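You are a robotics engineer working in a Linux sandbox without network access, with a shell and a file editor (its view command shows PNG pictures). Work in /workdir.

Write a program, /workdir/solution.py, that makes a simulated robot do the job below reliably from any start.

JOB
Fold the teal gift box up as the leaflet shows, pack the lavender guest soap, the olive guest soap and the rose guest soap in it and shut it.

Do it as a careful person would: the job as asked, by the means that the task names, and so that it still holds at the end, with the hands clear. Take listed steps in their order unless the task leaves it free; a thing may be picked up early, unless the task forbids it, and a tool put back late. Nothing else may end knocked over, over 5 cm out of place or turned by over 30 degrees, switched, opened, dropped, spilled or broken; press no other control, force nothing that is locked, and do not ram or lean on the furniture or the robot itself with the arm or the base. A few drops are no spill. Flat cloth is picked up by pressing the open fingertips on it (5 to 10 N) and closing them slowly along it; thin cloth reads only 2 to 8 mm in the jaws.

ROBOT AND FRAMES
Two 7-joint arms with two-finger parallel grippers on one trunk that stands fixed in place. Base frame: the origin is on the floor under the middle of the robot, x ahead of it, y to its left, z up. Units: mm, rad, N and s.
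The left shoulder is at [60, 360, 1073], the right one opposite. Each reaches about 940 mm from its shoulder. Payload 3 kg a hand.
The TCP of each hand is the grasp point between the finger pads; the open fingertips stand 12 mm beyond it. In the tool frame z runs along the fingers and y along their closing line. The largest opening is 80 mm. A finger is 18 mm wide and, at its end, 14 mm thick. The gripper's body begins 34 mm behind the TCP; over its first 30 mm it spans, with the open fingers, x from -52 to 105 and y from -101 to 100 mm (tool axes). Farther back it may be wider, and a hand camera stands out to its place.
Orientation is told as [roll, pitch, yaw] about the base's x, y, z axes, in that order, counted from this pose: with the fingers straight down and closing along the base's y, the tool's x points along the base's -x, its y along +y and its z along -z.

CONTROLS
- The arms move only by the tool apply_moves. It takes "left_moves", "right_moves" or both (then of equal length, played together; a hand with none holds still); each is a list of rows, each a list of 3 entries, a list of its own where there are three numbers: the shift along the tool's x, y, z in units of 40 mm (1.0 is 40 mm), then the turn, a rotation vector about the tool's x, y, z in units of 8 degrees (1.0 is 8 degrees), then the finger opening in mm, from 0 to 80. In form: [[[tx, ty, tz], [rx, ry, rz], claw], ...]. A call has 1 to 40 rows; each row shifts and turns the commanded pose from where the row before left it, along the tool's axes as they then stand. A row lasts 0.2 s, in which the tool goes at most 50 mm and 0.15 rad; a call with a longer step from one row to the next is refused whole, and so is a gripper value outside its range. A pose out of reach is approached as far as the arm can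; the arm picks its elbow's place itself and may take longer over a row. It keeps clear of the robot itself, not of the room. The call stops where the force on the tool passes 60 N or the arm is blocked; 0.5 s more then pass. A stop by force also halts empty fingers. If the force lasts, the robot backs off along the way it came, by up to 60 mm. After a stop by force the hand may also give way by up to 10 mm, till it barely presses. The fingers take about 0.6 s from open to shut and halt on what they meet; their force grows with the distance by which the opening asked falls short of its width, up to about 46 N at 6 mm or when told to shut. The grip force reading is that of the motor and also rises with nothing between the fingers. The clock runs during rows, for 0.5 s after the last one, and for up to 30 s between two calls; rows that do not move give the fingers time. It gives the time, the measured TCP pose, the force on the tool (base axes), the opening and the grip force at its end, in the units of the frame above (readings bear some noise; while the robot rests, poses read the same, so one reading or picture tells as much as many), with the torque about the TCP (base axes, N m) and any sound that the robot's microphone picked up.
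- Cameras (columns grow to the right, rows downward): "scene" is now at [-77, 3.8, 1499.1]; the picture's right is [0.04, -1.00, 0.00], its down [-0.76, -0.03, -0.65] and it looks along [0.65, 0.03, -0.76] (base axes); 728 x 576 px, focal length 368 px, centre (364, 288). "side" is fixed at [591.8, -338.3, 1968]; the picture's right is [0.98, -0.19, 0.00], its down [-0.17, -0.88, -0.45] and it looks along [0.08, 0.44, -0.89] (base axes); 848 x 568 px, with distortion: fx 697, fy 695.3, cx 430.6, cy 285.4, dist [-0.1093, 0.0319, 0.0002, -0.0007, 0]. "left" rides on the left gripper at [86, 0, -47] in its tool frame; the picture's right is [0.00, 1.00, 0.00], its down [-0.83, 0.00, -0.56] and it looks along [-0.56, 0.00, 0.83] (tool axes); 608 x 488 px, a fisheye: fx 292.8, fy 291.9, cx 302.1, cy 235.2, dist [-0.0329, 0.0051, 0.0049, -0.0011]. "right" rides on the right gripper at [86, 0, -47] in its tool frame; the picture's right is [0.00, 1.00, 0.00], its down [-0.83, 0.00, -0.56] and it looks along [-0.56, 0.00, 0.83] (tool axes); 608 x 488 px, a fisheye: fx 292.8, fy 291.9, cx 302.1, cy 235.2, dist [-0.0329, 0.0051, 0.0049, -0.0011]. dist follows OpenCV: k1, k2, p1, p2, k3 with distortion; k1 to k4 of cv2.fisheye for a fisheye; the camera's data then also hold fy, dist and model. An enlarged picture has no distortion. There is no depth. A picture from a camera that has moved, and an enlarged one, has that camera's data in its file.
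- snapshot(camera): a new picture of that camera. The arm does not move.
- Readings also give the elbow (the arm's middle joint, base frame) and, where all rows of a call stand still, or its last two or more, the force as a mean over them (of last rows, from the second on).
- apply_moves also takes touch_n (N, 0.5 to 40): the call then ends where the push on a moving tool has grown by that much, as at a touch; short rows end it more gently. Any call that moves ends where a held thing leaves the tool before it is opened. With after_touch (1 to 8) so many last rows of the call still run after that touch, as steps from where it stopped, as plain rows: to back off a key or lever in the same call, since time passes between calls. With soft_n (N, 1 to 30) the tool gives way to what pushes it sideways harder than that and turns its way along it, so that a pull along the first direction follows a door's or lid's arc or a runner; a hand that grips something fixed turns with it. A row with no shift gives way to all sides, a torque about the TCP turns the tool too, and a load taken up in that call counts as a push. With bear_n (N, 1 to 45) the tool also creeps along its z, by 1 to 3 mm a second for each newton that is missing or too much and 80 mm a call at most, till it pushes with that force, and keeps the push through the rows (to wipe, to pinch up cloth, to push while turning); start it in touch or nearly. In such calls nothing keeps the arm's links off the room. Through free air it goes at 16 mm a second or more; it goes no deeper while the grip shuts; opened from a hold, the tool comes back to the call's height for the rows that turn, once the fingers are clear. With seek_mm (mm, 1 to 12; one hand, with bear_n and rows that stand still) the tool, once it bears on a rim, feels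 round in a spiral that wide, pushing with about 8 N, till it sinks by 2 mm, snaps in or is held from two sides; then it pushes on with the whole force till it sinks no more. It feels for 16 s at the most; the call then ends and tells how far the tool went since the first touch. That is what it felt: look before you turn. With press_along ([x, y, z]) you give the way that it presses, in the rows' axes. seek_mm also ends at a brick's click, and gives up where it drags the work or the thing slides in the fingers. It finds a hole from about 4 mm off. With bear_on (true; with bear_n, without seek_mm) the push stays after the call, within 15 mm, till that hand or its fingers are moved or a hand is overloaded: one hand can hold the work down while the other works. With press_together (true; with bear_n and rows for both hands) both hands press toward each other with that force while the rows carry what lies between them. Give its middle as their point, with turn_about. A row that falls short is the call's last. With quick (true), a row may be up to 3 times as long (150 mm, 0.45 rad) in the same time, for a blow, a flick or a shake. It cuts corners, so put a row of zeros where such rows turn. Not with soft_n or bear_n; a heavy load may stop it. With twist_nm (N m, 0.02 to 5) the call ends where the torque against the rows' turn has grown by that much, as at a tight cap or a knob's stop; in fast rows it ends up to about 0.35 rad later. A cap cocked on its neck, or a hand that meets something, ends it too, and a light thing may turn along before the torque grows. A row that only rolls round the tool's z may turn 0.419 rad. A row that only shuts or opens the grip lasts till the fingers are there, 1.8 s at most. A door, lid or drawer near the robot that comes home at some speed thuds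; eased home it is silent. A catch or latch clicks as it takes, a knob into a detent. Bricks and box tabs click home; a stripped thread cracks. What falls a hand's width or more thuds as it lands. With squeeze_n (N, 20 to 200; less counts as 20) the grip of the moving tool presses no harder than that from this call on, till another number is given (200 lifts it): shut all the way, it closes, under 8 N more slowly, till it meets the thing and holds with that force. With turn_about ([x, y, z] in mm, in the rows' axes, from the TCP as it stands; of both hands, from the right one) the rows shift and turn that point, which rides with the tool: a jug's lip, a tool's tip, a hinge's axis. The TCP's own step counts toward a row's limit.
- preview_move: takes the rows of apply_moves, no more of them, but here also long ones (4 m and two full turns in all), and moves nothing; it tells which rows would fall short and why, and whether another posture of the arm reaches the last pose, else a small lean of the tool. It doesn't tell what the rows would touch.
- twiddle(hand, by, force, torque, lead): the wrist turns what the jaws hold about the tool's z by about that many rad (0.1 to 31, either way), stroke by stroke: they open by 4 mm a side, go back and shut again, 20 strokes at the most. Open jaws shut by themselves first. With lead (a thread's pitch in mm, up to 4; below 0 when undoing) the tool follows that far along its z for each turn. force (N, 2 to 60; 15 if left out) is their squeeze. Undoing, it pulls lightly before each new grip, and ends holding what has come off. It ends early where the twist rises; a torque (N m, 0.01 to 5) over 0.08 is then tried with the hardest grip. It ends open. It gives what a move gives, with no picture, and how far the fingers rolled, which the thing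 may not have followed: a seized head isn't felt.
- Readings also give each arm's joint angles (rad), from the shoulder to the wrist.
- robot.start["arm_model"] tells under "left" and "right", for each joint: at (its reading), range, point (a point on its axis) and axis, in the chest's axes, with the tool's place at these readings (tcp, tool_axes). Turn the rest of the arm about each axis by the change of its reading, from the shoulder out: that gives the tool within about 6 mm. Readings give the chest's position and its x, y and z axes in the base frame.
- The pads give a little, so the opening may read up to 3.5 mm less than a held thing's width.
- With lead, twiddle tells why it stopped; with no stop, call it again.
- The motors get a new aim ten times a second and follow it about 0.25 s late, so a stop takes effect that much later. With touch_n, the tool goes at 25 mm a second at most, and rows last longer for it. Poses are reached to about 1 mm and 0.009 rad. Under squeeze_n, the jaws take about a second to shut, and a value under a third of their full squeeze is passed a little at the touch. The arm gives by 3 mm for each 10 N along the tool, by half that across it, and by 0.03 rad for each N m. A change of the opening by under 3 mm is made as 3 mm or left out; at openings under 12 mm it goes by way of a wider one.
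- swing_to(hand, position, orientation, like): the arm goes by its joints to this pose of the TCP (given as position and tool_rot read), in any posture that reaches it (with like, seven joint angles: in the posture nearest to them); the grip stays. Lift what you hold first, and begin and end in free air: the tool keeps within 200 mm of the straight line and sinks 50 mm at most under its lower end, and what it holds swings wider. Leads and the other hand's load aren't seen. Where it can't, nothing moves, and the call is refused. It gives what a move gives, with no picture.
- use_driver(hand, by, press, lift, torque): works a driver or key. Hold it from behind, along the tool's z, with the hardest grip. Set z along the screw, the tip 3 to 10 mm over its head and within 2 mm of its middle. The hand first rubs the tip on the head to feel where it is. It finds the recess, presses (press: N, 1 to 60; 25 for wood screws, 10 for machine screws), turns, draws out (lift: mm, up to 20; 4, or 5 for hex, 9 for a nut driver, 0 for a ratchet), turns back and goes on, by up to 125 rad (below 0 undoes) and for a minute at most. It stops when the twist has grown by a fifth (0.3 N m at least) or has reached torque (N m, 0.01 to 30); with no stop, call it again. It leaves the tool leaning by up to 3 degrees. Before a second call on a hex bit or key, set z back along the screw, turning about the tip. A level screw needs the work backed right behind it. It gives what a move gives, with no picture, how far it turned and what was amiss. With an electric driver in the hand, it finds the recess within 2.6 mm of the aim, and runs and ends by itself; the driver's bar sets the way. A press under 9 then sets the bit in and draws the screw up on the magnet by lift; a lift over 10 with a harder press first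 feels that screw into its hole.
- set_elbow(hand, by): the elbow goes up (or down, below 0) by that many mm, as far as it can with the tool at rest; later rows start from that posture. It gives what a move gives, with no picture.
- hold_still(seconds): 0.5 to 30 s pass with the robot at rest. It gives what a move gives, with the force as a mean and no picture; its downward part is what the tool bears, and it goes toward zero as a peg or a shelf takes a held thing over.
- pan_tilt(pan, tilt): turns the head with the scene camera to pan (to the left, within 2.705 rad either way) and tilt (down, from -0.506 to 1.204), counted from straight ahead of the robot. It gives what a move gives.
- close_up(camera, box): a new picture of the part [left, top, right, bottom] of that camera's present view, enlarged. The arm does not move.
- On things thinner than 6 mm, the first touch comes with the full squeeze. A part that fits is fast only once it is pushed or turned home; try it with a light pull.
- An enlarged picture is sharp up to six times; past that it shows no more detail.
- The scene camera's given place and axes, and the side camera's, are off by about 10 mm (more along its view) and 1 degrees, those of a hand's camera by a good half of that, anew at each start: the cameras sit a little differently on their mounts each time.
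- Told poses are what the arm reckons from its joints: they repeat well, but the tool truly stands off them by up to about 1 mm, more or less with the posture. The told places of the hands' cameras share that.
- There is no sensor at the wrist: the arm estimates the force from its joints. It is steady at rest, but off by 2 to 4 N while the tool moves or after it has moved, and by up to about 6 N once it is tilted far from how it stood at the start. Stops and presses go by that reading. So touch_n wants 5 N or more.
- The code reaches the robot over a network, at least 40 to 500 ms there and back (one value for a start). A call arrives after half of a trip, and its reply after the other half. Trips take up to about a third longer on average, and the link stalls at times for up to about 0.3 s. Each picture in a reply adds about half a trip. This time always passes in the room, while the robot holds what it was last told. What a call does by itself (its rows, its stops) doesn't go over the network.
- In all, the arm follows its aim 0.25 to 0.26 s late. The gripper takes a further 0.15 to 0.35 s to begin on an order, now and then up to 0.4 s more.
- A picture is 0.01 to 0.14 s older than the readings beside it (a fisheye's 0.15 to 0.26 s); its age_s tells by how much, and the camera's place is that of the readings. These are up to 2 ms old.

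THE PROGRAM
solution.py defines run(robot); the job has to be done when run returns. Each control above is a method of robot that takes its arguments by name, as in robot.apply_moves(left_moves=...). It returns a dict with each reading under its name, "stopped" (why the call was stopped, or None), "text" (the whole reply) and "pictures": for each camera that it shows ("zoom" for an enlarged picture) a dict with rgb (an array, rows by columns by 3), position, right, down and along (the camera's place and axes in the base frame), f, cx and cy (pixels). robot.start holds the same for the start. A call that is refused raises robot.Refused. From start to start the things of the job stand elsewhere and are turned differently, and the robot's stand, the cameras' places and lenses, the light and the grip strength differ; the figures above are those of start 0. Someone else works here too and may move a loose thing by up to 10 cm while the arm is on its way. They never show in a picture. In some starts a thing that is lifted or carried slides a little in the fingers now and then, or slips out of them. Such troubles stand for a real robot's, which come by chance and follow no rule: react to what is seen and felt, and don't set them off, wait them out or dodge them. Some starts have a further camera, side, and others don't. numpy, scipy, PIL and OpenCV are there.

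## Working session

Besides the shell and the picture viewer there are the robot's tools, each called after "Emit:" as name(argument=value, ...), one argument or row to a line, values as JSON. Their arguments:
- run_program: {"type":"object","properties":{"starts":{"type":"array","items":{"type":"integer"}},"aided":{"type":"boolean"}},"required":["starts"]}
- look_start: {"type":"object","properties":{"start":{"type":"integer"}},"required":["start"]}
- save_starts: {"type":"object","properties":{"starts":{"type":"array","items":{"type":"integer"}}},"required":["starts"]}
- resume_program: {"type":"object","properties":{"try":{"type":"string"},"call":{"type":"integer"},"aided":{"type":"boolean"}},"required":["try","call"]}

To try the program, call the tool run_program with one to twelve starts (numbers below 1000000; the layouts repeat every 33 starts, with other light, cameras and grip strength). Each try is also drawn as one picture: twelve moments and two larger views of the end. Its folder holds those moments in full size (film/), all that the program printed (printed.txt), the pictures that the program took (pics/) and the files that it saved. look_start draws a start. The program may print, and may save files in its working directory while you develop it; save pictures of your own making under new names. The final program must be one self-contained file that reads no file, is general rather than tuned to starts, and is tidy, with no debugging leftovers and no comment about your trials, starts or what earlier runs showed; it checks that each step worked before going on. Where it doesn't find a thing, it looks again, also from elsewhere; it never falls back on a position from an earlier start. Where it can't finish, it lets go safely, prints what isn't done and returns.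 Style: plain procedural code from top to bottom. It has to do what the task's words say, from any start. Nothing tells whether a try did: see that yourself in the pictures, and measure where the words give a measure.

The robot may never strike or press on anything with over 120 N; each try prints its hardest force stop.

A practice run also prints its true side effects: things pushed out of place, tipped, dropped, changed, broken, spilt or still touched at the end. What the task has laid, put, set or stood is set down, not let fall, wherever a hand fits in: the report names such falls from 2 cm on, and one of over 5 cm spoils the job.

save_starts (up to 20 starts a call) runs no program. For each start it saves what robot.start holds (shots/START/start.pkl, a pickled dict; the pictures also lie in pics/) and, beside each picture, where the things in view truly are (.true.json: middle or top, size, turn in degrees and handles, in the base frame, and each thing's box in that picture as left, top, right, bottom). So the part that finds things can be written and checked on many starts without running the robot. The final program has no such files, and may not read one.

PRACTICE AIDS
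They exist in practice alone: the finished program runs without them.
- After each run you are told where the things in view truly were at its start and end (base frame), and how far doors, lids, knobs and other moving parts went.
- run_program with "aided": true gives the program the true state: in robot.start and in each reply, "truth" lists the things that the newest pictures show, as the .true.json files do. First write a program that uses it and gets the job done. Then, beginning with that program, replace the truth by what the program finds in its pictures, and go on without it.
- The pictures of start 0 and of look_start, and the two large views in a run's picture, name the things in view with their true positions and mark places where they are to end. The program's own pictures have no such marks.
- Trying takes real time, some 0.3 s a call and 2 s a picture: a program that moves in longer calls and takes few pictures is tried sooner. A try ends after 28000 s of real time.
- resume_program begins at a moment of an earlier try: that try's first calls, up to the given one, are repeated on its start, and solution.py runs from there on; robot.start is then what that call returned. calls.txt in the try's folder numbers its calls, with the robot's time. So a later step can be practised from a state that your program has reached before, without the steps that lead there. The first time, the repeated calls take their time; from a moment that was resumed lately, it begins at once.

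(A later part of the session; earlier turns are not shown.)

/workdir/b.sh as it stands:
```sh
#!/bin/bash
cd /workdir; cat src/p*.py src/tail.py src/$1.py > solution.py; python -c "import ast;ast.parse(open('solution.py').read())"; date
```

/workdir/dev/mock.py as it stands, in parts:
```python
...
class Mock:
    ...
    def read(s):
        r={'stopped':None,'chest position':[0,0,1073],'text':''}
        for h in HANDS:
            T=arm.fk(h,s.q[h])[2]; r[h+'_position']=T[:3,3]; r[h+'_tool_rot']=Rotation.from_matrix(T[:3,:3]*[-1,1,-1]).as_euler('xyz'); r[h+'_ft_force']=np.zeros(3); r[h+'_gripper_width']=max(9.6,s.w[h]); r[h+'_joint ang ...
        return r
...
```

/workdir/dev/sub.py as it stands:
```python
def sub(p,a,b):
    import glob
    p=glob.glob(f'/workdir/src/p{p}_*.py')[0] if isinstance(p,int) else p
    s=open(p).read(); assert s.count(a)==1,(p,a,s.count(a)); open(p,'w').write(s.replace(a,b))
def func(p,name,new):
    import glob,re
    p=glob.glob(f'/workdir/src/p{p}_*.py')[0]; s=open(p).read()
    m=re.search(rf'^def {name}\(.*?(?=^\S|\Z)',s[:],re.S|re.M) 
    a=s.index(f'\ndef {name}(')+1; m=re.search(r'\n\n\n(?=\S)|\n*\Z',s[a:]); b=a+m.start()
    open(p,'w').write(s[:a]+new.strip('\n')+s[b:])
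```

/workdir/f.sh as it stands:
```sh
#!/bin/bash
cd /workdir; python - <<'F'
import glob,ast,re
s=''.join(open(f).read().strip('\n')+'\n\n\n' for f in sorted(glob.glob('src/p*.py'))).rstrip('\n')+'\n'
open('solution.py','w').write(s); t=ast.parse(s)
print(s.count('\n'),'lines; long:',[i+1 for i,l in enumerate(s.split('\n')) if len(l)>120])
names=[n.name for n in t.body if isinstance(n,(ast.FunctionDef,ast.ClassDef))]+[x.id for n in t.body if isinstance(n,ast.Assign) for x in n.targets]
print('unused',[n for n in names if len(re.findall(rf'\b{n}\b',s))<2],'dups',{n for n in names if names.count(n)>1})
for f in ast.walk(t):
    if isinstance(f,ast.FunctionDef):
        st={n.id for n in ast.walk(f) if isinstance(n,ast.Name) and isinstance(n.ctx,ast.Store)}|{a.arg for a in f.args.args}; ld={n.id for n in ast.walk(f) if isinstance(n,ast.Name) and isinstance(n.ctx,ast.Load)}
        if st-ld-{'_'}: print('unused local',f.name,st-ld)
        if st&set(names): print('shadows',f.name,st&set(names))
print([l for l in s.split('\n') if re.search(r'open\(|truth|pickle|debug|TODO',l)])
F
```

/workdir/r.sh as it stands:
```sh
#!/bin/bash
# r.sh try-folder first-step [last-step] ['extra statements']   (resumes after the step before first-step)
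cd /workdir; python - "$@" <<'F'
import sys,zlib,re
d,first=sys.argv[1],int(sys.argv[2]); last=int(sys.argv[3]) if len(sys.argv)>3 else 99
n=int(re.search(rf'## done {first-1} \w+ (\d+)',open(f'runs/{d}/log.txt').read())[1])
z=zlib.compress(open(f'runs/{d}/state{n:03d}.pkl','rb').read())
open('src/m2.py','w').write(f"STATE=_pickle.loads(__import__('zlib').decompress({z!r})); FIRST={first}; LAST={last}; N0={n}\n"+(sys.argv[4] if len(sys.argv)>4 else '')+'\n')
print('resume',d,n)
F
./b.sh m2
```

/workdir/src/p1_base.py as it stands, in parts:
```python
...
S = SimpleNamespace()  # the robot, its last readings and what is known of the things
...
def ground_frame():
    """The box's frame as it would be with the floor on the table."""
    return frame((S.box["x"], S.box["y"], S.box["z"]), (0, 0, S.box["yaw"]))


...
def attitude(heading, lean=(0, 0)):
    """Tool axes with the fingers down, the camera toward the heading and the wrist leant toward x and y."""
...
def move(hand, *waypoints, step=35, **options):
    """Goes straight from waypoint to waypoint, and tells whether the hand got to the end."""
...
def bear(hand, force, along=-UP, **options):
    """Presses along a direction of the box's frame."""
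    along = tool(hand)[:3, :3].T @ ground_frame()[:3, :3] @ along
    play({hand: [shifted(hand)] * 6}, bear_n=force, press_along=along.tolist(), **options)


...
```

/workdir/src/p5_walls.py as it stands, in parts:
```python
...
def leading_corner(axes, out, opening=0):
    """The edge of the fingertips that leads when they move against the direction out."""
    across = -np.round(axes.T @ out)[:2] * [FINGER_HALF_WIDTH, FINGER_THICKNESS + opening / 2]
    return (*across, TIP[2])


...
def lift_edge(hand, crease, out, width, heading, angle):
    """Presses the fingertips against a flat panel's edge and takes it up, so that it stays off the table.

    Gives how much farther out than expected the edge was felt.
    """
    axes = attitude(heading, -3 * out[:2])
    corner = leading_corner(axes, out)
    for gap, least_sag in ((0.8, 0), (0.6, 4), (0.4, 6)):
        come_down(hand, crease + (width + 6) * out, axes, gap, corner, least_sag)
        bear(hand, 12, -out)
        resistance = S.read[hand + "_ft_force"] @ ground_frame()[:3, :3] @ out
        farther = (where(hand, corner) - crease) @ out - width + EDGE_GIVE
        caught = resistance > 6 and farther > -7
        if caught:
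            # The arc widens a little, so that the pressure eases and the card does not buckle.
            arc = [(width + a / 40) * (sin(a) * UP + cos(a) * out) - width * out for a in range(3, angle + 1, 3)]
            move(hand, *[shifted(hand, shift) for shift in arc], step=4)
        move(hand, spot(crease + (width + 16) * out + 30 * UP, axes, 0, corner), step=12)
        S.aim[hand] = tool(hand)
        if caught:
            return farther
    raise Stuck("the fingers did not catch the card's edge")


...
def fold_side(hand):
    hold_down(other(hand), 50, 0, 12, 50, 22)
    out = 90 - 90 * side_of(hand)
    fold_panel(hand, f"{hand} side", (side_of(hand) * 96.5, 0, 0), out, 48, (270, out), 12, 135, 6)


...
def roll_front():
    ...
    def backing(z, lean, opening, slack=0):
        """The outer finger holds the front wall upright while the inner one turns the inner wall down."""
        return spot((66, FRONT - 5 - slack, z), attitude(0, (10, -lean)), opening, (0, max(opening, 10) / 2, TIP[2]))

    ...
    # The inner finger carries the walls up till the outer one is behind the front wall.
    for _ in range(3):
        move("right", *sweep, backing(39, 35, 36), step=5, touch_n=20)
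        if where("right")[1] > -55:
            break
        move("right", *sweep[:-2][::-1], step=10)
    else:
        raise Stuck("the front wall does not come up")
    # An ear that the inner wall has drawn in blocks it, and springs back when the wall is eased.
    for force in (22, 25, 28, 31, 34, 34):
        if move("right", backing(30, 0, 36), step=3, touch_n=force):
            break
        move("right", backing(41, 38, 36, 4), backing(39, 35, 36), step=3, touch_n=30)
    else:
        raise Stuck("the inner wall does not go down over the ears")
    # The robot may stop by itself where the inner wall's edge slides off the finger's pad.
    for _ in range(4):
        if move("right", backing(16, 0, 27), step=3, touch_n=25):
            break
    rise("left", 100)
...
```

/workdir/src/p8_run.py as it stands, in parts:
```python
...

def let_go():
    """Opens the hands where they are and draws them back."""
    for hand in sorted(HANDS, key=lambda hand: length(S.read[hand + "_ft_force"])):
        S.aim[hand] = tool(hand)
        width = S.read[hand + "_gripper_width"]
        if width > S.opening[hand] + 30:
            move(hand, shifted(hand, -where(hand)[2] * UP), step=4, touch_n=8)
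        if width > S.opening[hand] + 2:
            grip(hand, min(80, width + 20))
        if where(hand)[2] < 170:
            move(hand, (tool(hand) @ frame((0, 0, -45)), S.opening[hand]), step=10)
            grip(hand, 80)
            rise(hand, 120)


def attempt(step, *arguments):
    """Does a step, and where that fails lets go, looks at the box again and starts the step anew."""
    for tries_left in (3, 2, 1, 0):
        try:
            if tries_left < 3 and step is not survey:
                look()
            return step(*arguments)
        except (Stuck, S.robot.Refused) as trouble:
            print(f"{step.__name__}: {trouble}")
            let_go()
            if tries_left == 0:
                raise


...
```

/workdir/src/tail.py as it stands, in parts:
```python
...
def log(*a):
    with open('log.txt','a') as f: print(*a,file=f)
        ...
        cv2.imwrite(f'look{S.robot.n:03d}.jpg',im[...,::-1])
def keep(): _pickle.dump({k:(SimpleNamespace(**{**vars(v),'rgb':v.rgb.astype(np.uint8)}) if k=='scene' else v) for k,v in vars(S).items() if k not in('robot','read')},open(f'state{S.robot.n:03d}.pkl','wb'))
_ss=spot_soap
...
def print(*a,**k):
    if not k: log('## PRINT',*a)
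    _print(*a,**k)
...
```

```bash
cd /workdir && cat > dev/edge_stats.py <<'F'
import glob,re,sys,numpy as np,collections
p=r'(\d+) t\d+ (\S*) ([LR]) \[\s*(\S+)\s+(\S+)\s+(\S+?)\s*\] F \[(.*?)\]'
G=collections.defaultdict(list)
for f in sorted(sum([glob.glob(f'runs/{g}*/log.txt') for g in sys.argv[1:]],[])):
    L=open(f).read().split('\n')
    for i,l in enumerate(L):
        m=re.match(p,l)
        if m and m[2].endswith('lift_edge/bear'):
            b=re.match(p,L[i-1]); F=np.array(m[7].split(),float); B=np.array(b[7].split(),float)
            k=np.argmax(abs(F[:2])); s=np.sign(F[k])
            nxt=next((x for x in L[i:] if x.startswith(('## done','## PRINT'))),'')
            G[m[2].split('/')[0]].append((s*(F[k]-B[k]),s*B[k],'PRINT' in nxt,f.split('/')[1],m[1]))
for k,v in G.items():
    n=np.array([x[0] for x in v]); print(k,len(v),'net',dict(sorted(collections.Counter(n.astype(int).tolist()).items())))
    print('   failed:',[(int(x[0]),x[3][:3]+x[3][9:]) for x in v if x[2]])
F
python dev/edge_stats.py 07 08 09 10
cat > dev/roll_stats.py <<'F'
import glob,re,sys,numpy as np
for f in sorted(sum([glob.glob(f'runs/{g}*/log.txt') for g in sys.argv[1:]],[])):
    st={};out=[];on=0
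    for l in open(f):
        if l.startswith('##'):
            if on and ('PRINT' in l or 'done' in l): break
            continue
        st.update(re.findall(r'(\w+)=(-?\d+)',l))
        m=re.match(r'(\d+) t\d+ roll_front R \[\s*(\S+)\s+(\S+)\s+(\S+?)\s*\] F \[(.*?)\] g(\S+)',l)
        if m and 33<float(m[6])<38:
            on+=1
            if on==1 or 'touch' in l: out.append('/'.join(st.get(k,'-') for k in('RS','RFE','FW','WT','IW')))
    if out: print(f.split('/')[1].replace('start',''),len(out)-1,*out[:6])
F
python dev/roll_stats.py 080 090 101 103
```

```text
fold_side 126 net {5: 1, 6: 1, 8: 1, 9: 3, 10: 17, 11: 25, 12: 51, 13: 18, 14: 9}
   failed: []
roll_front 63 net {7: 1, 8: 6, 9: 5, 10: 19, 11: 18, 12: 9, 13: 4, 14: 1}
   failed: [(10, '1031051')]
fold_wing 128 net {9: 2, 10: 14, 11: 18, 12: 42, 13: 33, 14: 15, 15: 4}
   failed: [(14, '07220')]
fold_flap 69 net {7: 1, 8: 3, 9: 2, 10: 7, 11: 13, 12: 22, 13: 14, 14: 5, 15: 1, 16: 1}
   failed: [(13, '072344'), (9, '1031048'), (8, '1031048'), (8, '1031048'), (8, '1031048')]
wing 2 net {10: 1, 13: 1}
   failed: []
080_25 3 76/120/95/59/8 78/116/95/58/8 81/109/93/61/10 83/101/91/57/26
080_27 1 76/112/83/72/9 89/100/88/85/10
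080_29 3 76/119/94/61/6 78/115/94/59/6 82/107/92/63/9 84/100/92/58/31
080_31 4 74/119/96/54/8 74/117/96/54/8 79/112/94/56/10 82/104/92/58/15 82/97/92/54/35
080_684 3 77/120/95/59/7 79/114/95/59/8 82/107/92/62/10 84/100/92/59/26
090_729 3 75/121/95/57/10 77/118/95/56/10 80/114/95/60/10 83/106/93/61/17
090_730 0 88/97/91/81/8
090_739 3 75/116/91/63/7 79/116/94/61/6 82/109/94/63/8 85/95/89/64/28
090_741 1 76/112/86/70/7 89/96/89/87/9
090_742 3 76/123/96/57/10 76/118/96/56/10 78/112/94/57/10 83/102/92/57/26
090_744 3 76/119/95/59/6 78/116/95/60/6 81/111/93/62/7 83/106/93/63/15
090_746 1 74/106/79/72/9 90/95/85/91/10
090_750 2 74/115/92/59/8 79/115/94/60/9 88/94/92/81/12
090_751 3 77/120/95/59/8 77/114/95/58/8 82/107/93/62/12 84/99/90/59/28
090_753 1 74/109/82/70/9 89/93/88/90/10
090_755 2 76/118/91/65/7 79/118/94/64/7 83/108/92/66/8
090_757 3 76/120/95/59/8 76/116/95/58/7 80/110/93/59/9 82/104/93/56/19
101_1033 4 76/122/96/56/9 76/122/96/57/9 78/115/96/56/10 80/110/94/58/11 82/101/92/52/28
101_1035 1 77/117/90/66/9 82/117/93/67/9
101_1036 1 77/116/87/70/10 84/116/92/71/10
101_1042 1 78/114/87/70/9 84/109/92/71/10
101_751 3 74/117/95/54/8 76/117/95/55/8 79/111/95/57/10 82/103/93/56/20
101_755 1 73/114/87/67/7 83/116/93/70/8
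103_1048 1 75/115/89/65/9 81/115/93/65/9
103_1049 1 75/113/83/74/8 89/90/88/88/8
103_1050 1 78/116/85/75/8 84/120/92/74/7
103_1051 6 75/117/93/59/9 78/117/95/56/9 81/109/93/59/10 83/102/93/55/25 83/89/85/53/51 83/90/87/48/64
103_1052 3 77/119/94/62/6 79/116/94/61/6 82/107/92/63/8 82/102/92/58/26
103_1053 3 76/118/92/63/9 79/116/94/62/9 82/108/92/62/11 82/99/92/56/30
103_1054 1 76/111/82/72/10 89/89/87/90/10
103_1055 2 78/115/90/68/6 82/115/93/67/6 87/94/89/77/21
```

```bash
cd /workdir && cp -r src src_bak_103 && python - <<'F'
exec(open('dev/sub.py').read())
sub(5,'''(270, out), 12, 135, 6)''','''(270, out), 12, 150, 6)''')
F
./r.sh 103_start1051 4 8
```

```text
resume 103_start1051 88
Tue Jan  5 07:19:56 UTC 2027
```

Emit:
resume_program(
  try="103_start1051",
  call=88,
  aided=true,
)

```text
start 1051: the program ran to its end; ended at 513 s after 162 calls; force stops 0; side effects: none; picture: runs/104_start1051/film.png
truly, at the start (base frame, mm): teal gift box middle [691.0, 135.0, 743.0], turned -40.0 degrees; lavender guest soap middle [661.0, -167.0, 762.0], turned 60.0 degrees; teal gift box inside top [692.0, 136.0, 744.0], turned -40.0 degrees; olive guest soap middle [600.0, -128.0, 762.0], turned 57.0 degrees; rose guest soap middle [540.0, -89.0, 762.0], turned 54.0 degrees; hand towel middle [591.0, -427.0, 1174.0], its own corners [[470.0, -423.0, 1046.0], [708.0, -445.0, 1048.0], [707.0, -421.0, 1056.0], [474.0, -412.0, 1057.0]], 6% lying open; soap drying board middle [600.0, -128.0, 746.0], turned 57.0 degrees; teal gift box left front ear middle [542.0, 146.0, 743.0], turned to -0.0 degrees (shut 90.0, open 0.0); teal gift box left side middle [598.0, 213.0, 743.0], turned to 0.0 degrees (shut 90.0, open 0.0); teal gift box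 left back ear middle [654.0, 278.0, 743.0], turned to 0.0 degrees (shut 90.0, open 0.0); teal gift box front wall middle [635.0, 70.0, 743.0], turned to -0.0 degrees (shut 90.0, open 0.0); teal gift box wall top middle [618.0, 49.0, 743.0], turned to -0.0 degrees (shut 90.0, open 0.0); teal gift box inner wall middle [600.0, 28.0, 743.0], turned to -0.0 degrees (shut 90.0, open 0.0); teal gift box right front ear middle [726.0, -9.0, 743.0], turned to -0.0 degrees (shut 90.0, open 0.0); teal gift box back wall middle [746.0, 201.0, 743.0], turned to -0.0 degrees (shut 90.0, open 0.0); teal gift box left lid wing middle [716.0, 335.0, 743.0], turned to 0.0 degrees (shut 90.0, open 0.0)
truly, at the end (base frame, mm): teal gift box middle [538.0, 250.0, 743.0], turned -81.0 degrees; lavender guest soap middle [661.0, -167.0, 762.0], turned 60.0 degrees; teal gift box inside top [540.0, 250.0, 744.0], turned -81.0 degrees; olive guest soap middle [600.0, -128.0, 762.0], turned 57.0 degrees; rose guest soap middle [540.0, -89.0, 762.0], turned 54.0 degrees; hand towel middle [591.0, -427.0, 1174.0], its own corners [[470.0, -423.0, 1046.0], [708.0, -445.0, 1048.0], [707.0, -421.0, 1056.0], [474.0, -412.0, 1057.0]], 6% lying open; teal gift box left front ear middle [470.0, 307.0, 767.0], turned to 89.6 degrees (shut 90.0, open 0.0); teal gift box left side middle [523.0, 346.0, 767.0], turned to 89.1 degrees (shut 90.0, open 0.0); teal gift box wall top middle [480.0, 241.0, 791.0], turned to 86.0 degrees (shut 90.0, open 0.0); teal gift box front wall middle [477.0, 240.0, 767.0], turned to 89.4 degrees (shut 90.0, open 0.0); teal gift box inner wall middle [484.0, 241.0, 767.0], turned to 93.1 degrees (shut 90.0, open 0.0); teal gift box left back ear middle [586.0, 329.0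, 767.0], turned to 87.2 degrees (shut 90.0, open 0.0); teal gift box right front ear middle [491.0, 174.0, 767.0], turned to 89.6 degrees (shut 90.0, open 0.0)
truly, parts that move: teal gift box left front ear turns from 90 (shut) to 0 (open) degrees: -0 at the start, -4.1 to 131.3 on the way, 89.6 at the end; teal gift box left side turns from 90 (shut) to 0 (open) degrees: 0 at the start, 0 to 136.4 on the way, 89.1 at the end; teal gift box left back ear turns from 90 (shut) to 0 (open) degrees: 0 at the start, -4.1 to 149.9 on the way, 87.2 at the end; teal gift box front wall turns from 90 (shut) to 0 (open) degrees: -0 at the start, -0 to 94.5 on the way, 89.4 at the end; teal gift box wall top turns from 90 (shut) to 0 (open) degrees: -0 at the start, -1 to 86 on the way, 86 at the end; teal gift box inner wall turns from 90 (shut) to 0 (open) degrees: -0 at the start, -1.4 to 120.1 on the way, 93.1 at the end; teal gift box right front ear turns from 90 (shut) to 0 (open) degrees: -0 at the start, -4.4 to 132 on the way, 89.6 at the end; teal gift box back wall turns from 90 (shut) to 0 (open) degrees: -0 at the start, -0.6 to -0 on the way, -0.2 at the end
The box is folded, packed and shut.
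```

```bash
cd /workdir && grep -v "park\|close_up\|swing\|travel\|come_down\|hold_down" runs/104_start1051/log.txt | cut -c1-160 | sed -n 2,200p | grep -v "fold_ear/\|/wait\|/rise"
```

```text
90 t165 wait
99 t183 fold_side/fold_panel/lift_edge/bear L [-156.7   -0.3    2.7] F [-12  -5   4] g0.0
100 t187 fold_side/fold_panel/lift_edge L [-142.     0.2   37.1] F [-9 -3  4] g0.0 LS=46
101 t188 fold_side/fold_panel/lift_edge L [-169.3    0.2   30.1] F [ 1 -4  3] g0.0 LS=19
102 t191 fold_side/fold_panel L [-161.3    0.4    2.8] F [-1 -2  3] g0.0
103 t198 fold_side/fold_panel L [-81.    0.2  25.8] F [-5  1  4] g0.0 touch LS=136 LFE=-4 LBE=-4
## look 1.00/1.00 113 t221 [537. 248. -81.] err [ 1.   0.1 -0.4 -0.5] LS=82/79
## done 4 fold_side 113 t221
124 t243 fold_side/fold_panel/lift_edge/bear R [155.6   1.6   2.1] F [11  0  4] g0.0
125 t247 fold_side/fold_panel/lift_edge R [140.3   1.5  37.1] F [7 1 3] g0.0 RS=47 box=(536,250,743,-81,0)
126 t248 fold_side/fold_panel/lift_edge R [168.6  -1.4  30.4] F [ 1 -1  0] g0.0 RS=19
127 t251 fold_side/fold_panel R [160.8   0.1   2.9] F [-1 -2  0] g0.0
128 t258 fold_side/fold_panel R [78.5  1.5 26.1] F [4 0 3] g0.0 touch RS=136 RFE=-4 RBE=-4
## look 0.98/0.98 138 t280 [537. 250. -81.] err [ 1.3  0.9 -0.4 -0.3] RS=82/79
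## done 5 fold_side 138 t280
147 t300 fold_ears/fold_ear L [-97.7  63.7  14.5] F [-2 -2  0] g79.5
148 t303 fold_ears/fold_ear L [-64.1  41.4  16.8] F [-1  1  0] g79.5 LBE=59
150 t307 fold_ears/fold_ear L [-62.3   0.1  11.4] F [0 0 2] g39.7 LBE=150
152 t314 fold_ears/fold_ear L [-61.9  31.5  16.9] F [-2 -3  0] g39.7 LS=72 LBE=110
153 t316 fold_ears/fold_ear L [-62.6  40.9  16.6] F [-1 -2  1] g79.5 LBE=87
156 t322 fold_ears/fold_ear L [-98.5 -63.7  12.9] F [ 1 -1  4] g79.5
157 t326 fold_ears/fold_ear L [-63.7 -41.7  17.3] F [ 0 -3  0] g79.7 LS=79 LFE=60
159 t329 fold_ears/fold_ear L [-60.5 -18.7  15.7] F [-2 -3  2] g39.8 LS=80 LFE=131
160 t331 fold_ears/fold_ear L [-62.4 -30.5  16.3] F [ 0 -2  1] g39.7 LS=75 LFE=114
161 t333 fold_ears/fold_ear L [-63.3 -41.7  16.6] F [-2  1  1] g79.8 LFE=68
## look 1.00/0.99 170 t348 [537. 250. -81.] err [ 1.3  0.4 -0.4 -0.2] LS=72/75 LFE=75/67 LBE=86/87
## done 6 fold_ears 170 t348
179 t370 fold_ears/fold_ear R [99.  62.9 12.7] F [ 0 -2  1] g80.0
180 t373 fold_ears/fold_ear R [63.9 41.7 17.3] F [1 0 0] g80.0 RBE=59
182 t377 fold_ears/fold_ear R [64.1  2.8 12.7] F [5 3 1] g40.0 RBE=149
184 t385 fold_ears/fold_ear R [62.  31.6 16.3] F [ 0  0 -2] g40.0 RS=74 RBE=112
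185 t387 fold_ears/fold_ear R [63.6 41.6 16.8] F [-1 -2  0] g80.0 RBE=87
188 t394 fold_ears/fold_ear R [ 98.5 -64.3  12.8] F [-1  1  0] g80.0
189 t397 fold_ears/fold_ear R [ 63.5 -41.3  17.3] F [ 2 -2  1] g80.0 RS=78 RFE=60
191 t400 fold_ears/fold_ear R [ 61.4 -18.4  15.1] F [ 1 -3  3] g40.2 RS=80 RFE=132
192 t401 fold_ears/fold_ear R [ 62.  -31.3  17.1] F [-1 -1  0] g40.0 RS=73 RFE=110
193 t403 fold_ears/fold_ear R [ 63.2 -41.3  16.3] F [ 0  0 -1] g80.0 RFE=67
## look 1.00/1.00 202 t418 [538. 251. -81.] err [ 1.   0.9 -0.4 -0.1] RS=73/73 RFE=75/67 RBE=87/87
## done 7 fold_ears 202 t418
213 t442 roll_front/lift_edge/bear R [  52.9 -176.1   -2.6] F [  2 -10   1] g0.0 RFE=77 WT=-1 IW=-1 box=(538,251,743,-81,0)
214 t446 roll_front/lift_edge R [  53.1 -146.6   48.4] F [ 2 -7  3] g0.0 RFE=67 WT=49 IW=15 box=(540,251,743,-81,0)
215 t448 roll_front/lift_edge R [  53.  -188.7   32.1] F [ 1 -1  0] g0.0 WT=21 IW=2
216 t451 roll_front R [  65.8 -210.2    5.8] F [ 0 -1  0] g44.5
217 t455 roll_front R [  65.7 -155.9   48.4] F [-1 -4  2] g44.0 FW=9 WT=57 IW=13
218 t461 roll_front R [ 66.  -47.3  50. ] F [-1 -2  1] g35.5 LS=77 RS=77 RFE=120 FW=94 WT=61 IW=8
219 t462 roll_front R [ 64.  -47.4  54.2] F [ 0 -4  4] g35.4 touch RFE=115 WT=59
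220 t464 roll_front R [ 65.3 -47.1  51.1] F [-4 -1  5] g35.8 LS=79 RS=79 RFE=112 WT=60
221 t465 roll_front R [ 64.2 -48.2  54.1] F [-1 -7  5] g35.4 touch LS=82 RS=82 RFE=108 WT=61 IW=9
222 t467 roll_front R [ 65.3 -47.2  50.4] F [-3 -2  4] g35.7 RFE=105 FW=92 WT=62 IW=10
223 t469 roll_front R [ 65.  -48.2  52.1] F [ 2 -4  4] g35.4 touch RFE=100 WT=54 IW=29
224 t470 roll_front R [ 65.5 -47.2  48.7] F [-1 -2  3] g35.7 RFE=97 FW=90 WT=56 IW=25
225 t472 roll_front R [ 65.  -44.   34.1] F [-2 -3 11] g35.4 LS=85 RS=85 RFE=93 WT=46 IW=83
226 t475 roll_front R [ 66.6 -48.6  17.2] F [-1 -1  0] g25.9 STOP:nd): the held thing left the tool; the commanded pose is now the measured one LS=87 RS=87 RFE=
227 t476 roll_front R [ 66.4 -48.7  17.1] F [2 1 2] g25.9 IW=98
230 t480 roll_front R [ 65.2 -50.1  12.7] F [ 2 -1  2] g25.9 RFE=91 FW=90 WT=64
231 t483 roll_front R [ 65.8 -58.2  16.2] F [0 1 0] g8.8 WT=60 IW=120 box=(540,250,752,-82,6)
232 t483 roll_front R [ 65.4 -58.   15.5] F [ 1 -1 -1] g8.8 WT=59 box=(538,251,744,-81,0)
235 t488 roll_front/press_on/touch_down L [-40.9 -57.8  56.7] F [0 1 1] g0.0 touch
236 t490 roll_front/press_on/bear L [-40.6 -57.3  55.6] F [ 1 -5 29] g0.0 WT=60 box=(538,249,743,-81,0)
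237 t492 roll_front/grip R [ 66.8 -58.5  13.6] F [ 0  0 -3] g9.0 WT=61 IW=119
238 t494 roll_front R [ 66.7 -57.7  13.1] F [ 3 -1 -3] g9.1 WT=67 IW=113
239 t495 roll_front R [ 66.3 -57.5  12.3] F [ 6 -3  6] g9.4 WT=74 IW=107
240 t497 roll_front R [ 66.4 -57.4  11.8] F [ 6 -5 12] g9.4 HEARD click, click LS=89 RS=89 WT=80 IW=101
241 t498 roll_front/grip R [ 65.2 -57.7   8. ] F [ 1 -2  4] g30.6 WT=85 IW=94
## look 0.97/0.95 250 t513 [539. 251. -81.] err [ 0.7  0.6 -0.4  0.1] LS=72/89 RS=73/89 LFE=75/90 RFE=75/90 FW=90/89 WT=90/86 IW=90/93
## done 8 roll_front 250 t513
## PRINT The box is folded, packed and shut.
```

```bash
cd /workdir && cp src_bak_103/p5_walls.py src/ && for r in 103_start1049 103_start1054 090_start730 103_start1050 101_start1033; do echo == $r; grep -E "^[0-9]+ t[0-9]+ roll_front R" runs/$r/log.txt | sed -n '2,$p' | awk '/g2[5-7]/{print;exit}{print}' | sed 's/STOP:.*measured one/LEFT/; s/ t[0-9]* roll_front R//' | cut -c1-150; done
```

```text
== 103_start1049
215 [  66.  -155.6   48.5] F [ 1 -5  3] g43.8 FW=2 WT=63 IW=12
216 [ 65.4 -48.1  51.1] F [ 1 -3  2] g37.0 LS=76 RFE=113 FW=83 WT=74 IW=8
217 [ 64.8 -44.   47.6] F [-1 -1  4] g36.2 touch LS=89 RS=89 RFE=90 FW=88 WT=88
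218 [ 65.3 -49.5  50.6] F [-1 -4  8] g36.8 LS=84 RS=84 RFE=92 FW=81 WT=77 IW=7
219 [ 65.2 -45.2  33. ] F [-2 -3  8] g36.0 LS=90 RS=90 RFE=90 FW=89 WT=98 IW=31
220 [ 66.3 -48.2  17.5] F [-1  0  8] g27.2 IW=58
== 103_start1054
193 [  65.7 -156.2   49. ] F [ 0 -5  2] g43.4 FW=2 WT=61 IW=14
194 [ 65.5 -49.   51.2] F [-1 -3  4] g37.0 LS=76 RS=76 RFE=111 FW=82 WT=72 IW=10
195 [ 64.2 -43.6  46.5] F [0 0 5] g36.6 touch LS=89 RS=89 RFE=89 FW=87 WT=90
196 [ 66.1 -49.2  49. ] F [-1 -3  5] g37.0 LS=85 RS=85 RFE=93 FW=83 WT=76 IW=8
197 [ 66.6 -44.   29.6] F [1 2 4] g36.5 LS=90 RS=90 RFE=90 FW=88 WT=97 IW=35
198 [ 66.6 -49.4  16.4] F [1 3 4] g27.2 FW=90 WT=98 IW=59
== 090_start730
235 [  65.6 -156.2   49.7] F [-1 -4  2] g43.1 WT=64 IW=12
236 [ 66.2 -48.2  49.8] F [-1 -2  3] g38.0 LS=76 RS=77 RFE=113 FW=83 WT=75 IW=7
237 [ 65.1 -40.7  49.4] F [ 0 -3  4] g36.7 touch LS=87 RS=88 RFE=97 FW=91 WT=81 IW=8
238 [ 66.8 -48.6  50.2] F [ 0 -2  6] g37.2 LS=85 RS=85 RFE=93 FW=83 WT=75 IW=7
239 [ 66.6 -44.1  30.5] F [-1 -1  6] g36.3 LS=90 RS=90 RFE=90 FW=88 WT=97 IW=34
240 [ 67.2 -47.9  15.3] F [0 2 3] g27.7 WT=98 IW=60
== 103_start1050
225 [  65.8 -155.6   49.1] F [ 0 -5  1] g43.4 FW=4 WT=62 IW=12
226 [ 65.7 -48.2  49.2] F [ 1 -5  1] g36.7 LS=78 RS=78 RFE=116 FW=85 WT=75 IW=8
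227 [ 64.9 -42.6  51.8] F [ 0 -2  2] g36.1 touch LS=83 RS=84 RFE=120 FW=92 WT=74 IW=7
228 [ 65.2 -47.6  51.4] F [ 0 -2  4] g37.1 LS=81 RS=82 RFE=102 FW=86 WT=71
229 [ 66.6 -44.6  29.4] F [-2 -1  7] g36.1 LS=91 RS=90 RFE=90 FW=89 WT=98 IW=34
230 [ 67.8 -47.6  15.1] F [-2  2  7] g27.6 IW=57
== 101_start1033
252 [  65.8 -155.9   49.2] F [ 0 -4  0] g43.9 FW=10 WT=57 IW=15
253 [ 66.  -48.2  50.1] F [ 1 -4  4] g36.3 RS=76 RFE=122 FW=96 WT=56 IW=9
254 [ 65.3 -49.7  53.5] F [ 1 -4  4] g36.3 touch LS=76 WT=57
255 [ 65.7 -48.3  50.9] F [-1 -8  7] g36.3 RFE=119 WT=56
256 [ 64.5 -49.7  54.9] F [-1 -6  4] g35.9 touch LS=78 RS=78 RFE=115 IW=10
257 [ 65.2 -48.2  50.5] F [-1 -5  7] g36.5 FW=94 WT=58
258 [ 63.5 -49.6  54.3] F [-1 -5  5] g36.1 touch LS=80 RS=80 RFE=110 IW=11
259 [ 65.  -48.3  50.2] F [-3 -3  6] g36.5 WT=60
260 [ 63.4 -48.9  53.5] F [-2 -1  5] g36.5 touch LS=82 RS=82 RFE=101 FW=92 WT=52 IW=28
261 [ 66.3 -47.8  50.4] F [-3 -4  8] g36.7 RFE=97 FW=90 WT=53 IW=25
262 [ 65.7 -44.4  36.6] F [-2 -6 18] g35.9 LS=84 RS=84 RFE=93 WT=37 IW=88
263 [ 65.8 -49.6  32.2] F [ 0 -8  4] g23.9 touch WT=39 IW=106
264 [ 65.2 -48.4  24.9] F [-1 -2  0] g27.7 touch LS=86 RS=86 RFE=91 WT=49 IW=99
```

```bash
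cd /workdir && python - <<'F'
exec(open('dev/sub.py').read())
sub(5,'''    for force in (22, 25, 28, 31, 34, 34):
''','''    for force in (22, 25, 28, 31, 34, 34):
        move("right", backing(29, 35, 36, 8), step=3, touch_n=force)
''')
F
cat > dev/roll.sh <<'F'
#!/bin/bash
for r in "$@"; do echo == $r; grep -E "^[0-9]+ t[0-9]+ roll_front R|PRINT roll|done 8" runs/$r/log.txt | sed -n '2,$p' | sed 's/STOP:.*measured one/LEFT/; s/ t[0-9]* roll_front R//' | cut -c1-150; done
F
chmod +x dev/roll.sh; ./r.sh 103_start1051 8 8
```

```text
resume 103_start1051 200
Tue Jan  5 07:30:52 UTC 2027
```

Emit:
resume_program(
  try="103_start1051",
  call=200,
  aided=true,
)

```text
start 1051: the program ran to its end; ended at 500 s after 46 calls; force stops 0; side effects: none; picture: runs/105_start1051/film.png
truly, at the start (base frame, mm): teal gift box middle [691.0, 135.0, 743.0], turned -40.0 degrees; lavender guest soap middle [661.0, -167.0, 762.0], turned 60.0 degrees; teal gift box inside top [692.0, 136.0, 744.0], turned -40.0 degrees; olive guest soap middle [600.0, -128.0, 762.0], turned 57.0 degrees; rose guest soap middle [540.0, -89.0, 762.0], turned 54.0 degrees; hand towel middle [591.0, -427.0, 1174.0], its own corners [[470.0, -423.0, 1046.0], [708.0, -445.0, 1048.0], [707.0, -421.0, 1056.0], [474.0, -412.0, 1057.0]], 6% lying open; soap drying board middle [600.0, -128.0, 746.0], turned 57.0 degrees; teal gift box left front ear middle [542.0, 146.0, 743.0], turned to -0.0 degrees (shut 90.0, open 0.0); teal gift box left side middle [598.0, 213.0, 743.0], turned to 0.0 degrees (shut 90.0, open 0.0); teal gift box left back ear middle [654.0, 278.0, 743.0], turned to 0.0 degrees (shut 90.0, open 0.0); teal gift box front wall middle [635.0, 70.0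, 743.0], turned to -0.0 degrees (shut 90.0, open 0.0); teal gift box wall top middle [618.0, 49.0, 743.0], turned to -0.0 degrees (shut 90.0, open 0.0); teal gift box inner wall middle [600.0, 28.0, 743.0], turned to -0.0 degrees (shut 90.0, open 0.0); teal gift box right front ear middle [726.0, -9.0, 743.0], turned to -0.0 degrees (shut 90.0, open 0.0); teal gift box back wall middle [746.0, 201.0, 743.0], turned to -0.0 degrees (shut 90.0, open 0.0); teal gift box left lid wing middle [716.0, 335.0, 743.0], turned to 0.0 degrees (shut 90.0, open 0.0)
truly, at the end (base frame, mm): teal gift box middle [538.0, 250.0, 743.0], turned -81.0 degrees; lavender guest soap middle [661.0, -167.0, 762.0], turned 60.0 degrees; teal gift box inside top [540.0, 251.0, 744.0], turned -81.0 degrees; olive guest soap middle [600.0, -128.0, 762.0], turned 57.0 degrees; rose guest soap middle [540.0, -89.0, 762.0], turned 54.0 degrees; hand towel middle [591.0, -427.0, 1174.0], its own corners [[470.0, -423.0, 1046.0], [708.0, -445.0, 1048.0], [707.0, -421.0, 1056.0], [474.0, -412.0, 1057.0]], 6% lying open; teal gift box left front ear middle [470.0, 308.0, 767.0], turned to 89.6 degrees (shut 90.0, open 0.0); teal gift box left side middle [524.0, 346.0, 767.0], turned to 89.2 degrees (shut 90.0, open 0.0); teal gift box wall top middle [480.0, 241.0, 791.0], turned to 88.8 degrees (shut 90.0, open 0.0); teal gift box front wall middle [477.0, 241.0, 767.0], turned to 89.4 degrees (shut 90.0, open 0.0); teal gift box inner wall middle [484.0, 242.0, 767.0], turned to 90.4 degrees (shut 90.0, open 0.0); teal gift box left back ear middle [587.0, 328.0, 767.0], turned to 87.1 degrees (shut 90.0, open 0.0); teal gift box right front ear middle [491.0, 175.0, 767.0], turned to 89.6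 degrees (shut 90.0, open 0.0)
truly, parts that move: teal gift box left front ear turns from 90 (shut) to 0 (open) degrees: -0 at the start, -0 to 131.4 on the way, 89.6 at the end; teal gift box left side turns from 90 (shut) to 0 (open) degrees: 0 at the start, 0 to 133.7 on the way, 89.2 at the end; teal gift box left back ear turns from 90 (shut) to 0 (open) degrees: 0 at the start, 0 to 149.7 on the way, 87.1 at the end; teal gift box front wall turns from 90 (shut) to 0 (open) degrees: -0 at the start, -0 to 93.3 on the way, 89.4 at the end; teal gift box wall top turns from 90 (shut) to 0 (open) degrees: -0 at the start, -0.9 to 98 on the way, 88.8 at the end; teal gift box inner wall turns from 90 (shut) to 0 (open) degrees: -0 at the start, -1.3 to 108.3 on the way, 90.4 at the end; teal gift box right front ear turns from 90 (shut) to 0 (open) degrees: -0 at the start, -0 to 131.4 on the way, 89.6 at the end; teal gift box back wall turns from 90 (shut) to 0 (open) degrees: -0 at the start, -0.6 to -0 on the way, -0.3 at the end
The box is folded, packed and shut.
```

```bash
cd /workdir && dev/roll.sh $(ls runs | tail -1) | head -40
```

```text
== 105_start1051
217 [  66.6 -156.    49.2] F [ 0 -3  1] g44.0 FW=9 WT=57 IW=13
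218 [ 65.9 -47.4  49.9] F [ 1 -3  1] g35.5 LS=77 RS=77 RFE=118 FW=93 WT=62 IW=8
219 [ 65.9 -53.7  44.8] F [ 0  1 11] g36.3 LS=85 RS=84 RFE=108 FW=84 WT=79 IW=11
220 [ 65.5 -50.9  45.8] F [ 1 -1  5] g35.7 touch LS=89 RS=89 RFE=94 FW=87 WT=88 IW=9
221 [ 65.7 -48.4  48.4] F [ 0 -1  3] g35.7 LS=86 RS=86 RFE=96 FW=89 WT=72
222 [ 65.7 -52.6  43.3] F [-2  8  7] g36.6 RFE=89 FW=83 WT=82 IW=14
223 [ 66.1 -44.7  32.5] F [ 0 -3  7] g35.4 LS=90 RS=90 FW=90 WT=98 IW=28
224 [ 66.4 -48.   17.8] F [-2 -1  0] g26.6 LEFT IW=55
225 [ 66.5 -48.3  17.8] F [0 0 3] g26.2
228 [ 66.  -49.5  15.4] F [ 3 -3 11] g27.0 IW=58
229 [ 65.8 -58.5  16.3] F [-2 -1  6] g9.1 RS=88 WT=72 IW=108 box=(539,250,748,-81,5)
230 [ 65.4 -57.5  16. ] F [ 1 -1 10] g9.1 LS=88 box=(539,250,743,-81,0)
236 [ 65.7 -57.4  15. ] F [-3  2  3] g9.4 HEARD click, click WT=83 IW=97
## done 8 roll_front 246 t500
```

```bash
cd /workdir && python - <<'F'
exec(open('dev/sub.py').read())
sub(5,'''    # An ear that the inner wall has drawn in blocks it, and springs back when the wall is eased.
''','''    # Pressed level with the front wall drawn back, the inner wall rights the sides by their ears.
    # An ear that it has drawn in blocks it, and springs back when the wall is eased.
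''')
sub(5,'''    axes = attitude(heading, -3 * out[:2])
    corner = leading_corner(axes, out)
''','''    def resistance():
        return S.read[hand + "_ft_force"] @ ground_frame()[:3, :3] @ out

    axes = attitude(heading, -3 * out[:2])
    corner = leading_corner(axes, out)
''')
sub(5,'''        bear(hand, 12, -out)
        resistance = S.read[hand + "_ft_force"] @ ground_frame()[:3, :3] @ out
''','''        reading_error = np.clip(resistance(), 0, 4)
        bear(hand, float(12 + 2 * S.retries + reading_error), -out)
''')
sub(5,'''caught = resistance > 6 and''','''caught = resistance() > 6 + reading_error and''')
sub(8,'''    for tries_left in (3, 2, 1, 0):
        try:
            if tries_left < 3 and step is not survey:''','''    for S.retries in range(MOST_RETRIES + 1):
        try:
            if S.retries and step is not survey:''')
sub(8,'''            if tries_left == 0:''','''            if S.retries == MOST_RETRIES:''')
sub(8,'''def let_go():''','''MOST_RETRIES = 3


def let_go():''')
F
sed -i "s/if k not in('robot','read')/if k not in('robot','read','retries')/" src/tail.py; ./r.sh 103_start1048 14 14
```

```text
resume 103_start1048 402
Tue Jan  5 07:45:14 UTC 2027
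```

Emit:
resume_program(
  try="103_start1048",
  call=402,
  aided=true,
)

```text
start 1048: the program ran to its end; ended at 1125 s after 76 calls; force stops 1, the hardest at 60 N; side effects: none; picture: runs/106_start1048/film.png
truly, at the start (base frame, mm): teal gift box middle [676.0, 58.0, 736.0], turned 2.0 degrees; lavender guest soap middle [627.0, -171.0, 755.0], turned -170.0 degrees; teal gift box inside top [676.0, 60.0, 738.0], turned 2.0 degrees; olive guest soap middle [635.0, -243.0, 755.0], turned -173.0 degrees; rose guest soap middle [643.0, -314.0, 755.0], turned -176.0 degrees; teal gift box left back ear middle [553.0, 140.0, 736.0], turned to 0.0 degrees (shut 90.0, open 0.0); teal gift box left side middle [555.0, 55.0, 736.0], turned to 0.0 degrees (shut 90.0, open 0.0); hand towel middle [513.0, -522.0, 1168.0], its own corners [[394.0, -497.0, 1040.0], [624.0, -561.0, 1041.0], [628.0, -538.0, 1050.0], [400.0, -487.0, 1051.0]], 6% lying open; teal gift box left lid wing middle [562.0, 224.0, 736.0], turned to 0.0 degrees (shut 90.0, open 0.0); teal gift box left front ear middle [558.0, -32.0, 736.0], turned to -0.0 degrees (shut 90.0, open 0.0); teal gift box back wall middle [674.0, 144.0, 736.0], turned to -0.0 degrees (shut 90.0, open 0.0); soap drying board middle [635.0, -243.0, 740.0], turned -173.0 degrees; teal gift box lid middle [672.0, 224.0, 736.0], turned to -0.0 degrees (shut 90.0, open 0.0); teal gift box front wall middle [678.0, -28.0, 736.0], turned to -0.0 degrees (shut 90.0, open 0.0); teal gift box wall top middle [679.0, -55.0, 736.0], turned to -0.0 degrees (shut 90.0, open 0.0); teal gift box lid flap middle [670.0, 300.0, 736.0], turned to 0.0 degrees (shut 90.0, open 0.0)
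truly, at the end (base frame, mm): teal gift box middle [588.0, 89.0, 736.0], turned -57.0 degrees; lavender guest soap middle [627.0, -171.0, 755.0], turned -170.0 degrees; teal gift box inside top [589.0, 90.0, 738.0], turned -57.0 degrees; olive guest soap middle [635.0, -243.0, 755.0], turned -173.0 degrees; rose guest soap middle [643.0, -314.0, 755.0], turned -176.0 degrees; teal gift box lid middle [727.0, 179.0, 736.0], turned to 0.0 degrees (shut 90.0, open 0.0); teal gift box left back ear middle [599.0, 186.0, 765.0], turned to 81.3 degrees (shut 90.0, open 0.0); teal gift box back wall middle [659.0, 135.0, 736.0], turned to -0.0 degrees (shut 90.0, open 0.0); teal gift box left lid wing middle [669.0, 273.0, 736.0], turned to 0.1 degrees (shut 90.0, open 0.0); teal gift box lid flap middle [790.0, 221.0, 736.0], turned to 0.2 degrees (shut 90.0, open 0.0); teal gift box right back ear middle [679.0, 58.0, 765.0], turned to 86.1 degrees (shut 90.0, open 0.0); teal gift box right lid wing middle [789.0, 89.0, 736.0], turned to 0.1 degrees (shut 90.0, open 0.0); teal gift box left side middle [532.0, 174.0, 760.0], turned to 78.1 degrees (shut 90.0, open 0.0); teal gift box right side middle [643.0, 4.0, 760.0], turned to 77.9 degrees (shut 90.0, open 0.0); teal gift box inner wall middle [525.0, 48.0, 793.0], turned to 34.9 degrees (shut 90.0, open 0.0); teal gift box left front ear middle [493.0, 115.0, 766.0], turned to 76.1 degrees (shut 90.0, open 0.0)
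truly, parts that move: teal gift box left back ear turns from 90 (shut) to 0 (open) degrees: 0 at the start, 0 to 146.2 on the way, 81.3 at the end; teal gift box left side turns from 90 (shut) to 0 (open) degrees: 0 at the start, 0 to 134.1 on the way, 78.1 at the end; teal gift box left lid wing turns from 90 (shut) to 0 (open) degrees: 0 at the start, -0.1 to 0.1 on the way, 0.1 at the end; teal gift box left front ear turns from 90 (shut) to 0 (open) degrees: -0 at the start, -0 to 133.2 on the way, 76.1 at the end; teal gift box back wall turns from 90 (shut) to 0 (open) degrees: -0 at the start, -1.5 to 0.1 on the way, -0 at the end; teal gift box lid turns from 90 (shut) to 0 (open) degrees: -0 at the start, -0.4 to 0.3 on the way, 0 at the end; teal gift box front wall turns from 90 (shut) to 0 (open) degrees: -0 at the start, -0 to 94.6 on the way, 46.6 at the end; teal gift box wall top turns from 90 (shut) to 0 (open) degrees: -0 at the start, -0.8 to 99.1 on the way, 57.8 at the end
fold_flap: the left hand did not get where it was sent (stopped in row 7 (left hand): the force on the tool passed its limit at 60 N (the readings are from after the stop); the commanded pose is now the measured one)
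fold_flap: the right hand did not get where it was sent (it fell short)
fold_flap: the right hand did not get where it was sent (it fell short)
fold_flap: the right hand did not get where it was sent (it fell short)
Not done: folding the flap, standing the box on its floor, packing the lavender soap, packing the olive soap, packing the rose soap, checking that all soaps are in, shutting the lid
```

```bash
cd /workdir && grep -v "park\|close_up\|swing\|travel" runs/$(ls runs | tail -1)/log.txt | cut -c1-150 | head -40
```

```text
403 t0 snapshot box=(598,79,736,-59,0) lave=(627,-171,755,-170,0) oliv=(635,-243,755,-173,0) rose=(643,-314,755,-176,0) hand=(513,-522,1168,0,0)
404 t953 wait
## PRINT fold_flap: the left hand did not get where it was sent (stopped in row 7 (left hand): the force on the tool passed its limit at 60 N (the rea
408 t962 let_go L [ 17.6 146.9  88. ] F [ 0 -1  0] g35.9 LS=78 LFE=76
409 t964 let_go/grip L [ 17.6 146.9  88. ] F [ 0 -1  1] g79.9
410 t965 let_go/rise L [ 17.5 147.  120.1] F [ 2 -1  1] g79.9
416 t972 look/look/views_of_the_table/snapshot
422 t991 ws_of_the_table/view_from_above/snapshot
428 t1005 ws_of_the_table/view_from_above/snapshot
## look 0.26/0.26/0.00/0.27/0.00/0.22/0.24/0.30 tip1 432 t1013 [590.  89. -57.] err [13.9  9.4 42.  -0.1] LS=90/78 RS=90/78 LFE=90/76 RFE=90/76 LBE=90
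436 t1031 fold_flap/hold_down/press_on/touch_down L [-11.8 147.4   4.9] F [0 0 3] g35.9 touch
437 t1033 fold_flap/hold_down/press_on/bear L [-10.7 148.1   4.2] F [-6 -4 30] g35.5
## PRINT fold_flap: the right hand did not get where it was sent (it fell short)
440 t1041 let_go L [-18.6 146.8  35. ] F [-2  0  2] g35.9 box=(589,88,736,-57,0)
441 t1043 let_go/grip L [-18.6 146.9  34.9] F [-1  0  2] g79.9
442 t1045 let_go/rise L [-18.9 147.7 120.2] F [-1  0  1] g79.9
## look 0.87/0.86 tip1 449 t1060 [590.  89. -57.] err [14.2  9.7 42.   0. ] LS=90/78 RS=90/78 LFE=90/76 RFE=90/76 LBE=90/81 FW=90/47 WT=90/58 IW=90/35
453 t1071 fold_flap/hold_down/press_on/touch_down L [-11.7 148.2   4.7] F [-1  0  2] g36.3 touch
454 t1073 fold_flap/hold_down/press_on/bear L [-10.3 149.    4.4] F [-6 -3 29] g36.3
## PRINT fold_flap: the right hand did not get where it was sent (it fell short)
457 t1082 let_go L [-18.7 147.6  34.3] F [0 1 1] g36.3 box=(588,88,736,-57,0)
458 t1084 let_go/grip L [-18.2 147.5  34.1] F [0 1 1] g79.9
459 t1086 let_go/rise L [-18.5 148.7 120.1] F [-2  0  1] g79.9
## look 0.85/0.84 tip1 465 t1100 [589.  89. -57.] err [14.4  9.8 42.   0.1] LS=90/78 RS=90/78 LFE=90/76 RFE=90/76 LBE=90/81 FW=90/47 WT=90/58 IW=90/35
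469 t1111 fold_flap/hold_down/press_on/touch_down L [-11.3 147.4   4.8] F [1 1 2] g35.5 touch
470 t1113 fold_flap/hold_down/press_on/bear L [-10.3 147.9   4.3] F [-6 -4 29] g35.5
## PRINT fold_flap: the right hand did not get where it was sent (it fell short)
473 t1122 let_go L [-17.8 146.8  34.5] F [1 2 3] g35.5 box=(588,89,736,-57,0)
474 t1124 let_go/grip L [-17.8 146.8  34.4] F [1 2 3] g79.5
475 t1125 let_go/rise L [-18.  147.6 120.2] F [0 0 0] g79.5
## PRINT Not done: folding the flap, standing the box on its floor, packing the lavender soap, packing the olive soap, packing the rose soap, checking
```

```bash
cd /workdir && dev/roll.sh 103_start1048; ./f.sh; ./b.sh m1
```

```text
== 103_start1048
275 [  65.7 -156.3   48.1] F [-3 -7  3] g43.7 FW=6 WT=58 IW=14
276 [ 65.4 -48.4  50.9] F [-2 -5  3] g36.3 LS=76 RFE=115 FW=89 WT=65 IW=9
277 [ 65.1 -45.6  52.7] F [ 0 -9  4] g35.9 touch LS=81 RS=81 FW=93
278 [ 65.5 -47.1  50.8] F [-3 -4  4] g36.6 RFE=105 FW=90 WT=63 IW=10
279 [ 65.3 -43.9  32.2] F [-2 -5  9] g35.9 LS=91 RS=91 RFE=93 WT=99 IW=28
280 [ 66.  -46.2  17.5] F [-2  0  2] g27.4 LEFT RFE=91 WT=98 IW=53
281 [ 66.1 -47.8  16.9] F [-1  1  3] g27.4 IW=56
284 [ 65.6 -50.4  14.6] F [-1 -2  2] g27.8 IW=58
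285 [ 66.3 -59.   15. ] F [-1 -4  4] g9.2 RS=88 WT=70 IW=111 box=(594,172,742,-92,5)
286 [ 66.1 -58.3  14.7] F [ 2 -3  8] g9.2 LS=88 IW=110 box=(594,173,736,-92,0)
292 [ 66.2 -58.2  13.2] F [ 3 -1  4] g9.2 HEARD click, click WT=86 IW=95
## done 8 roll_front 302 t694
1632 lines; long: []
unused ['run'] dups set()
[]
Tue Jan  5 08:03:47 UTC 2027
```

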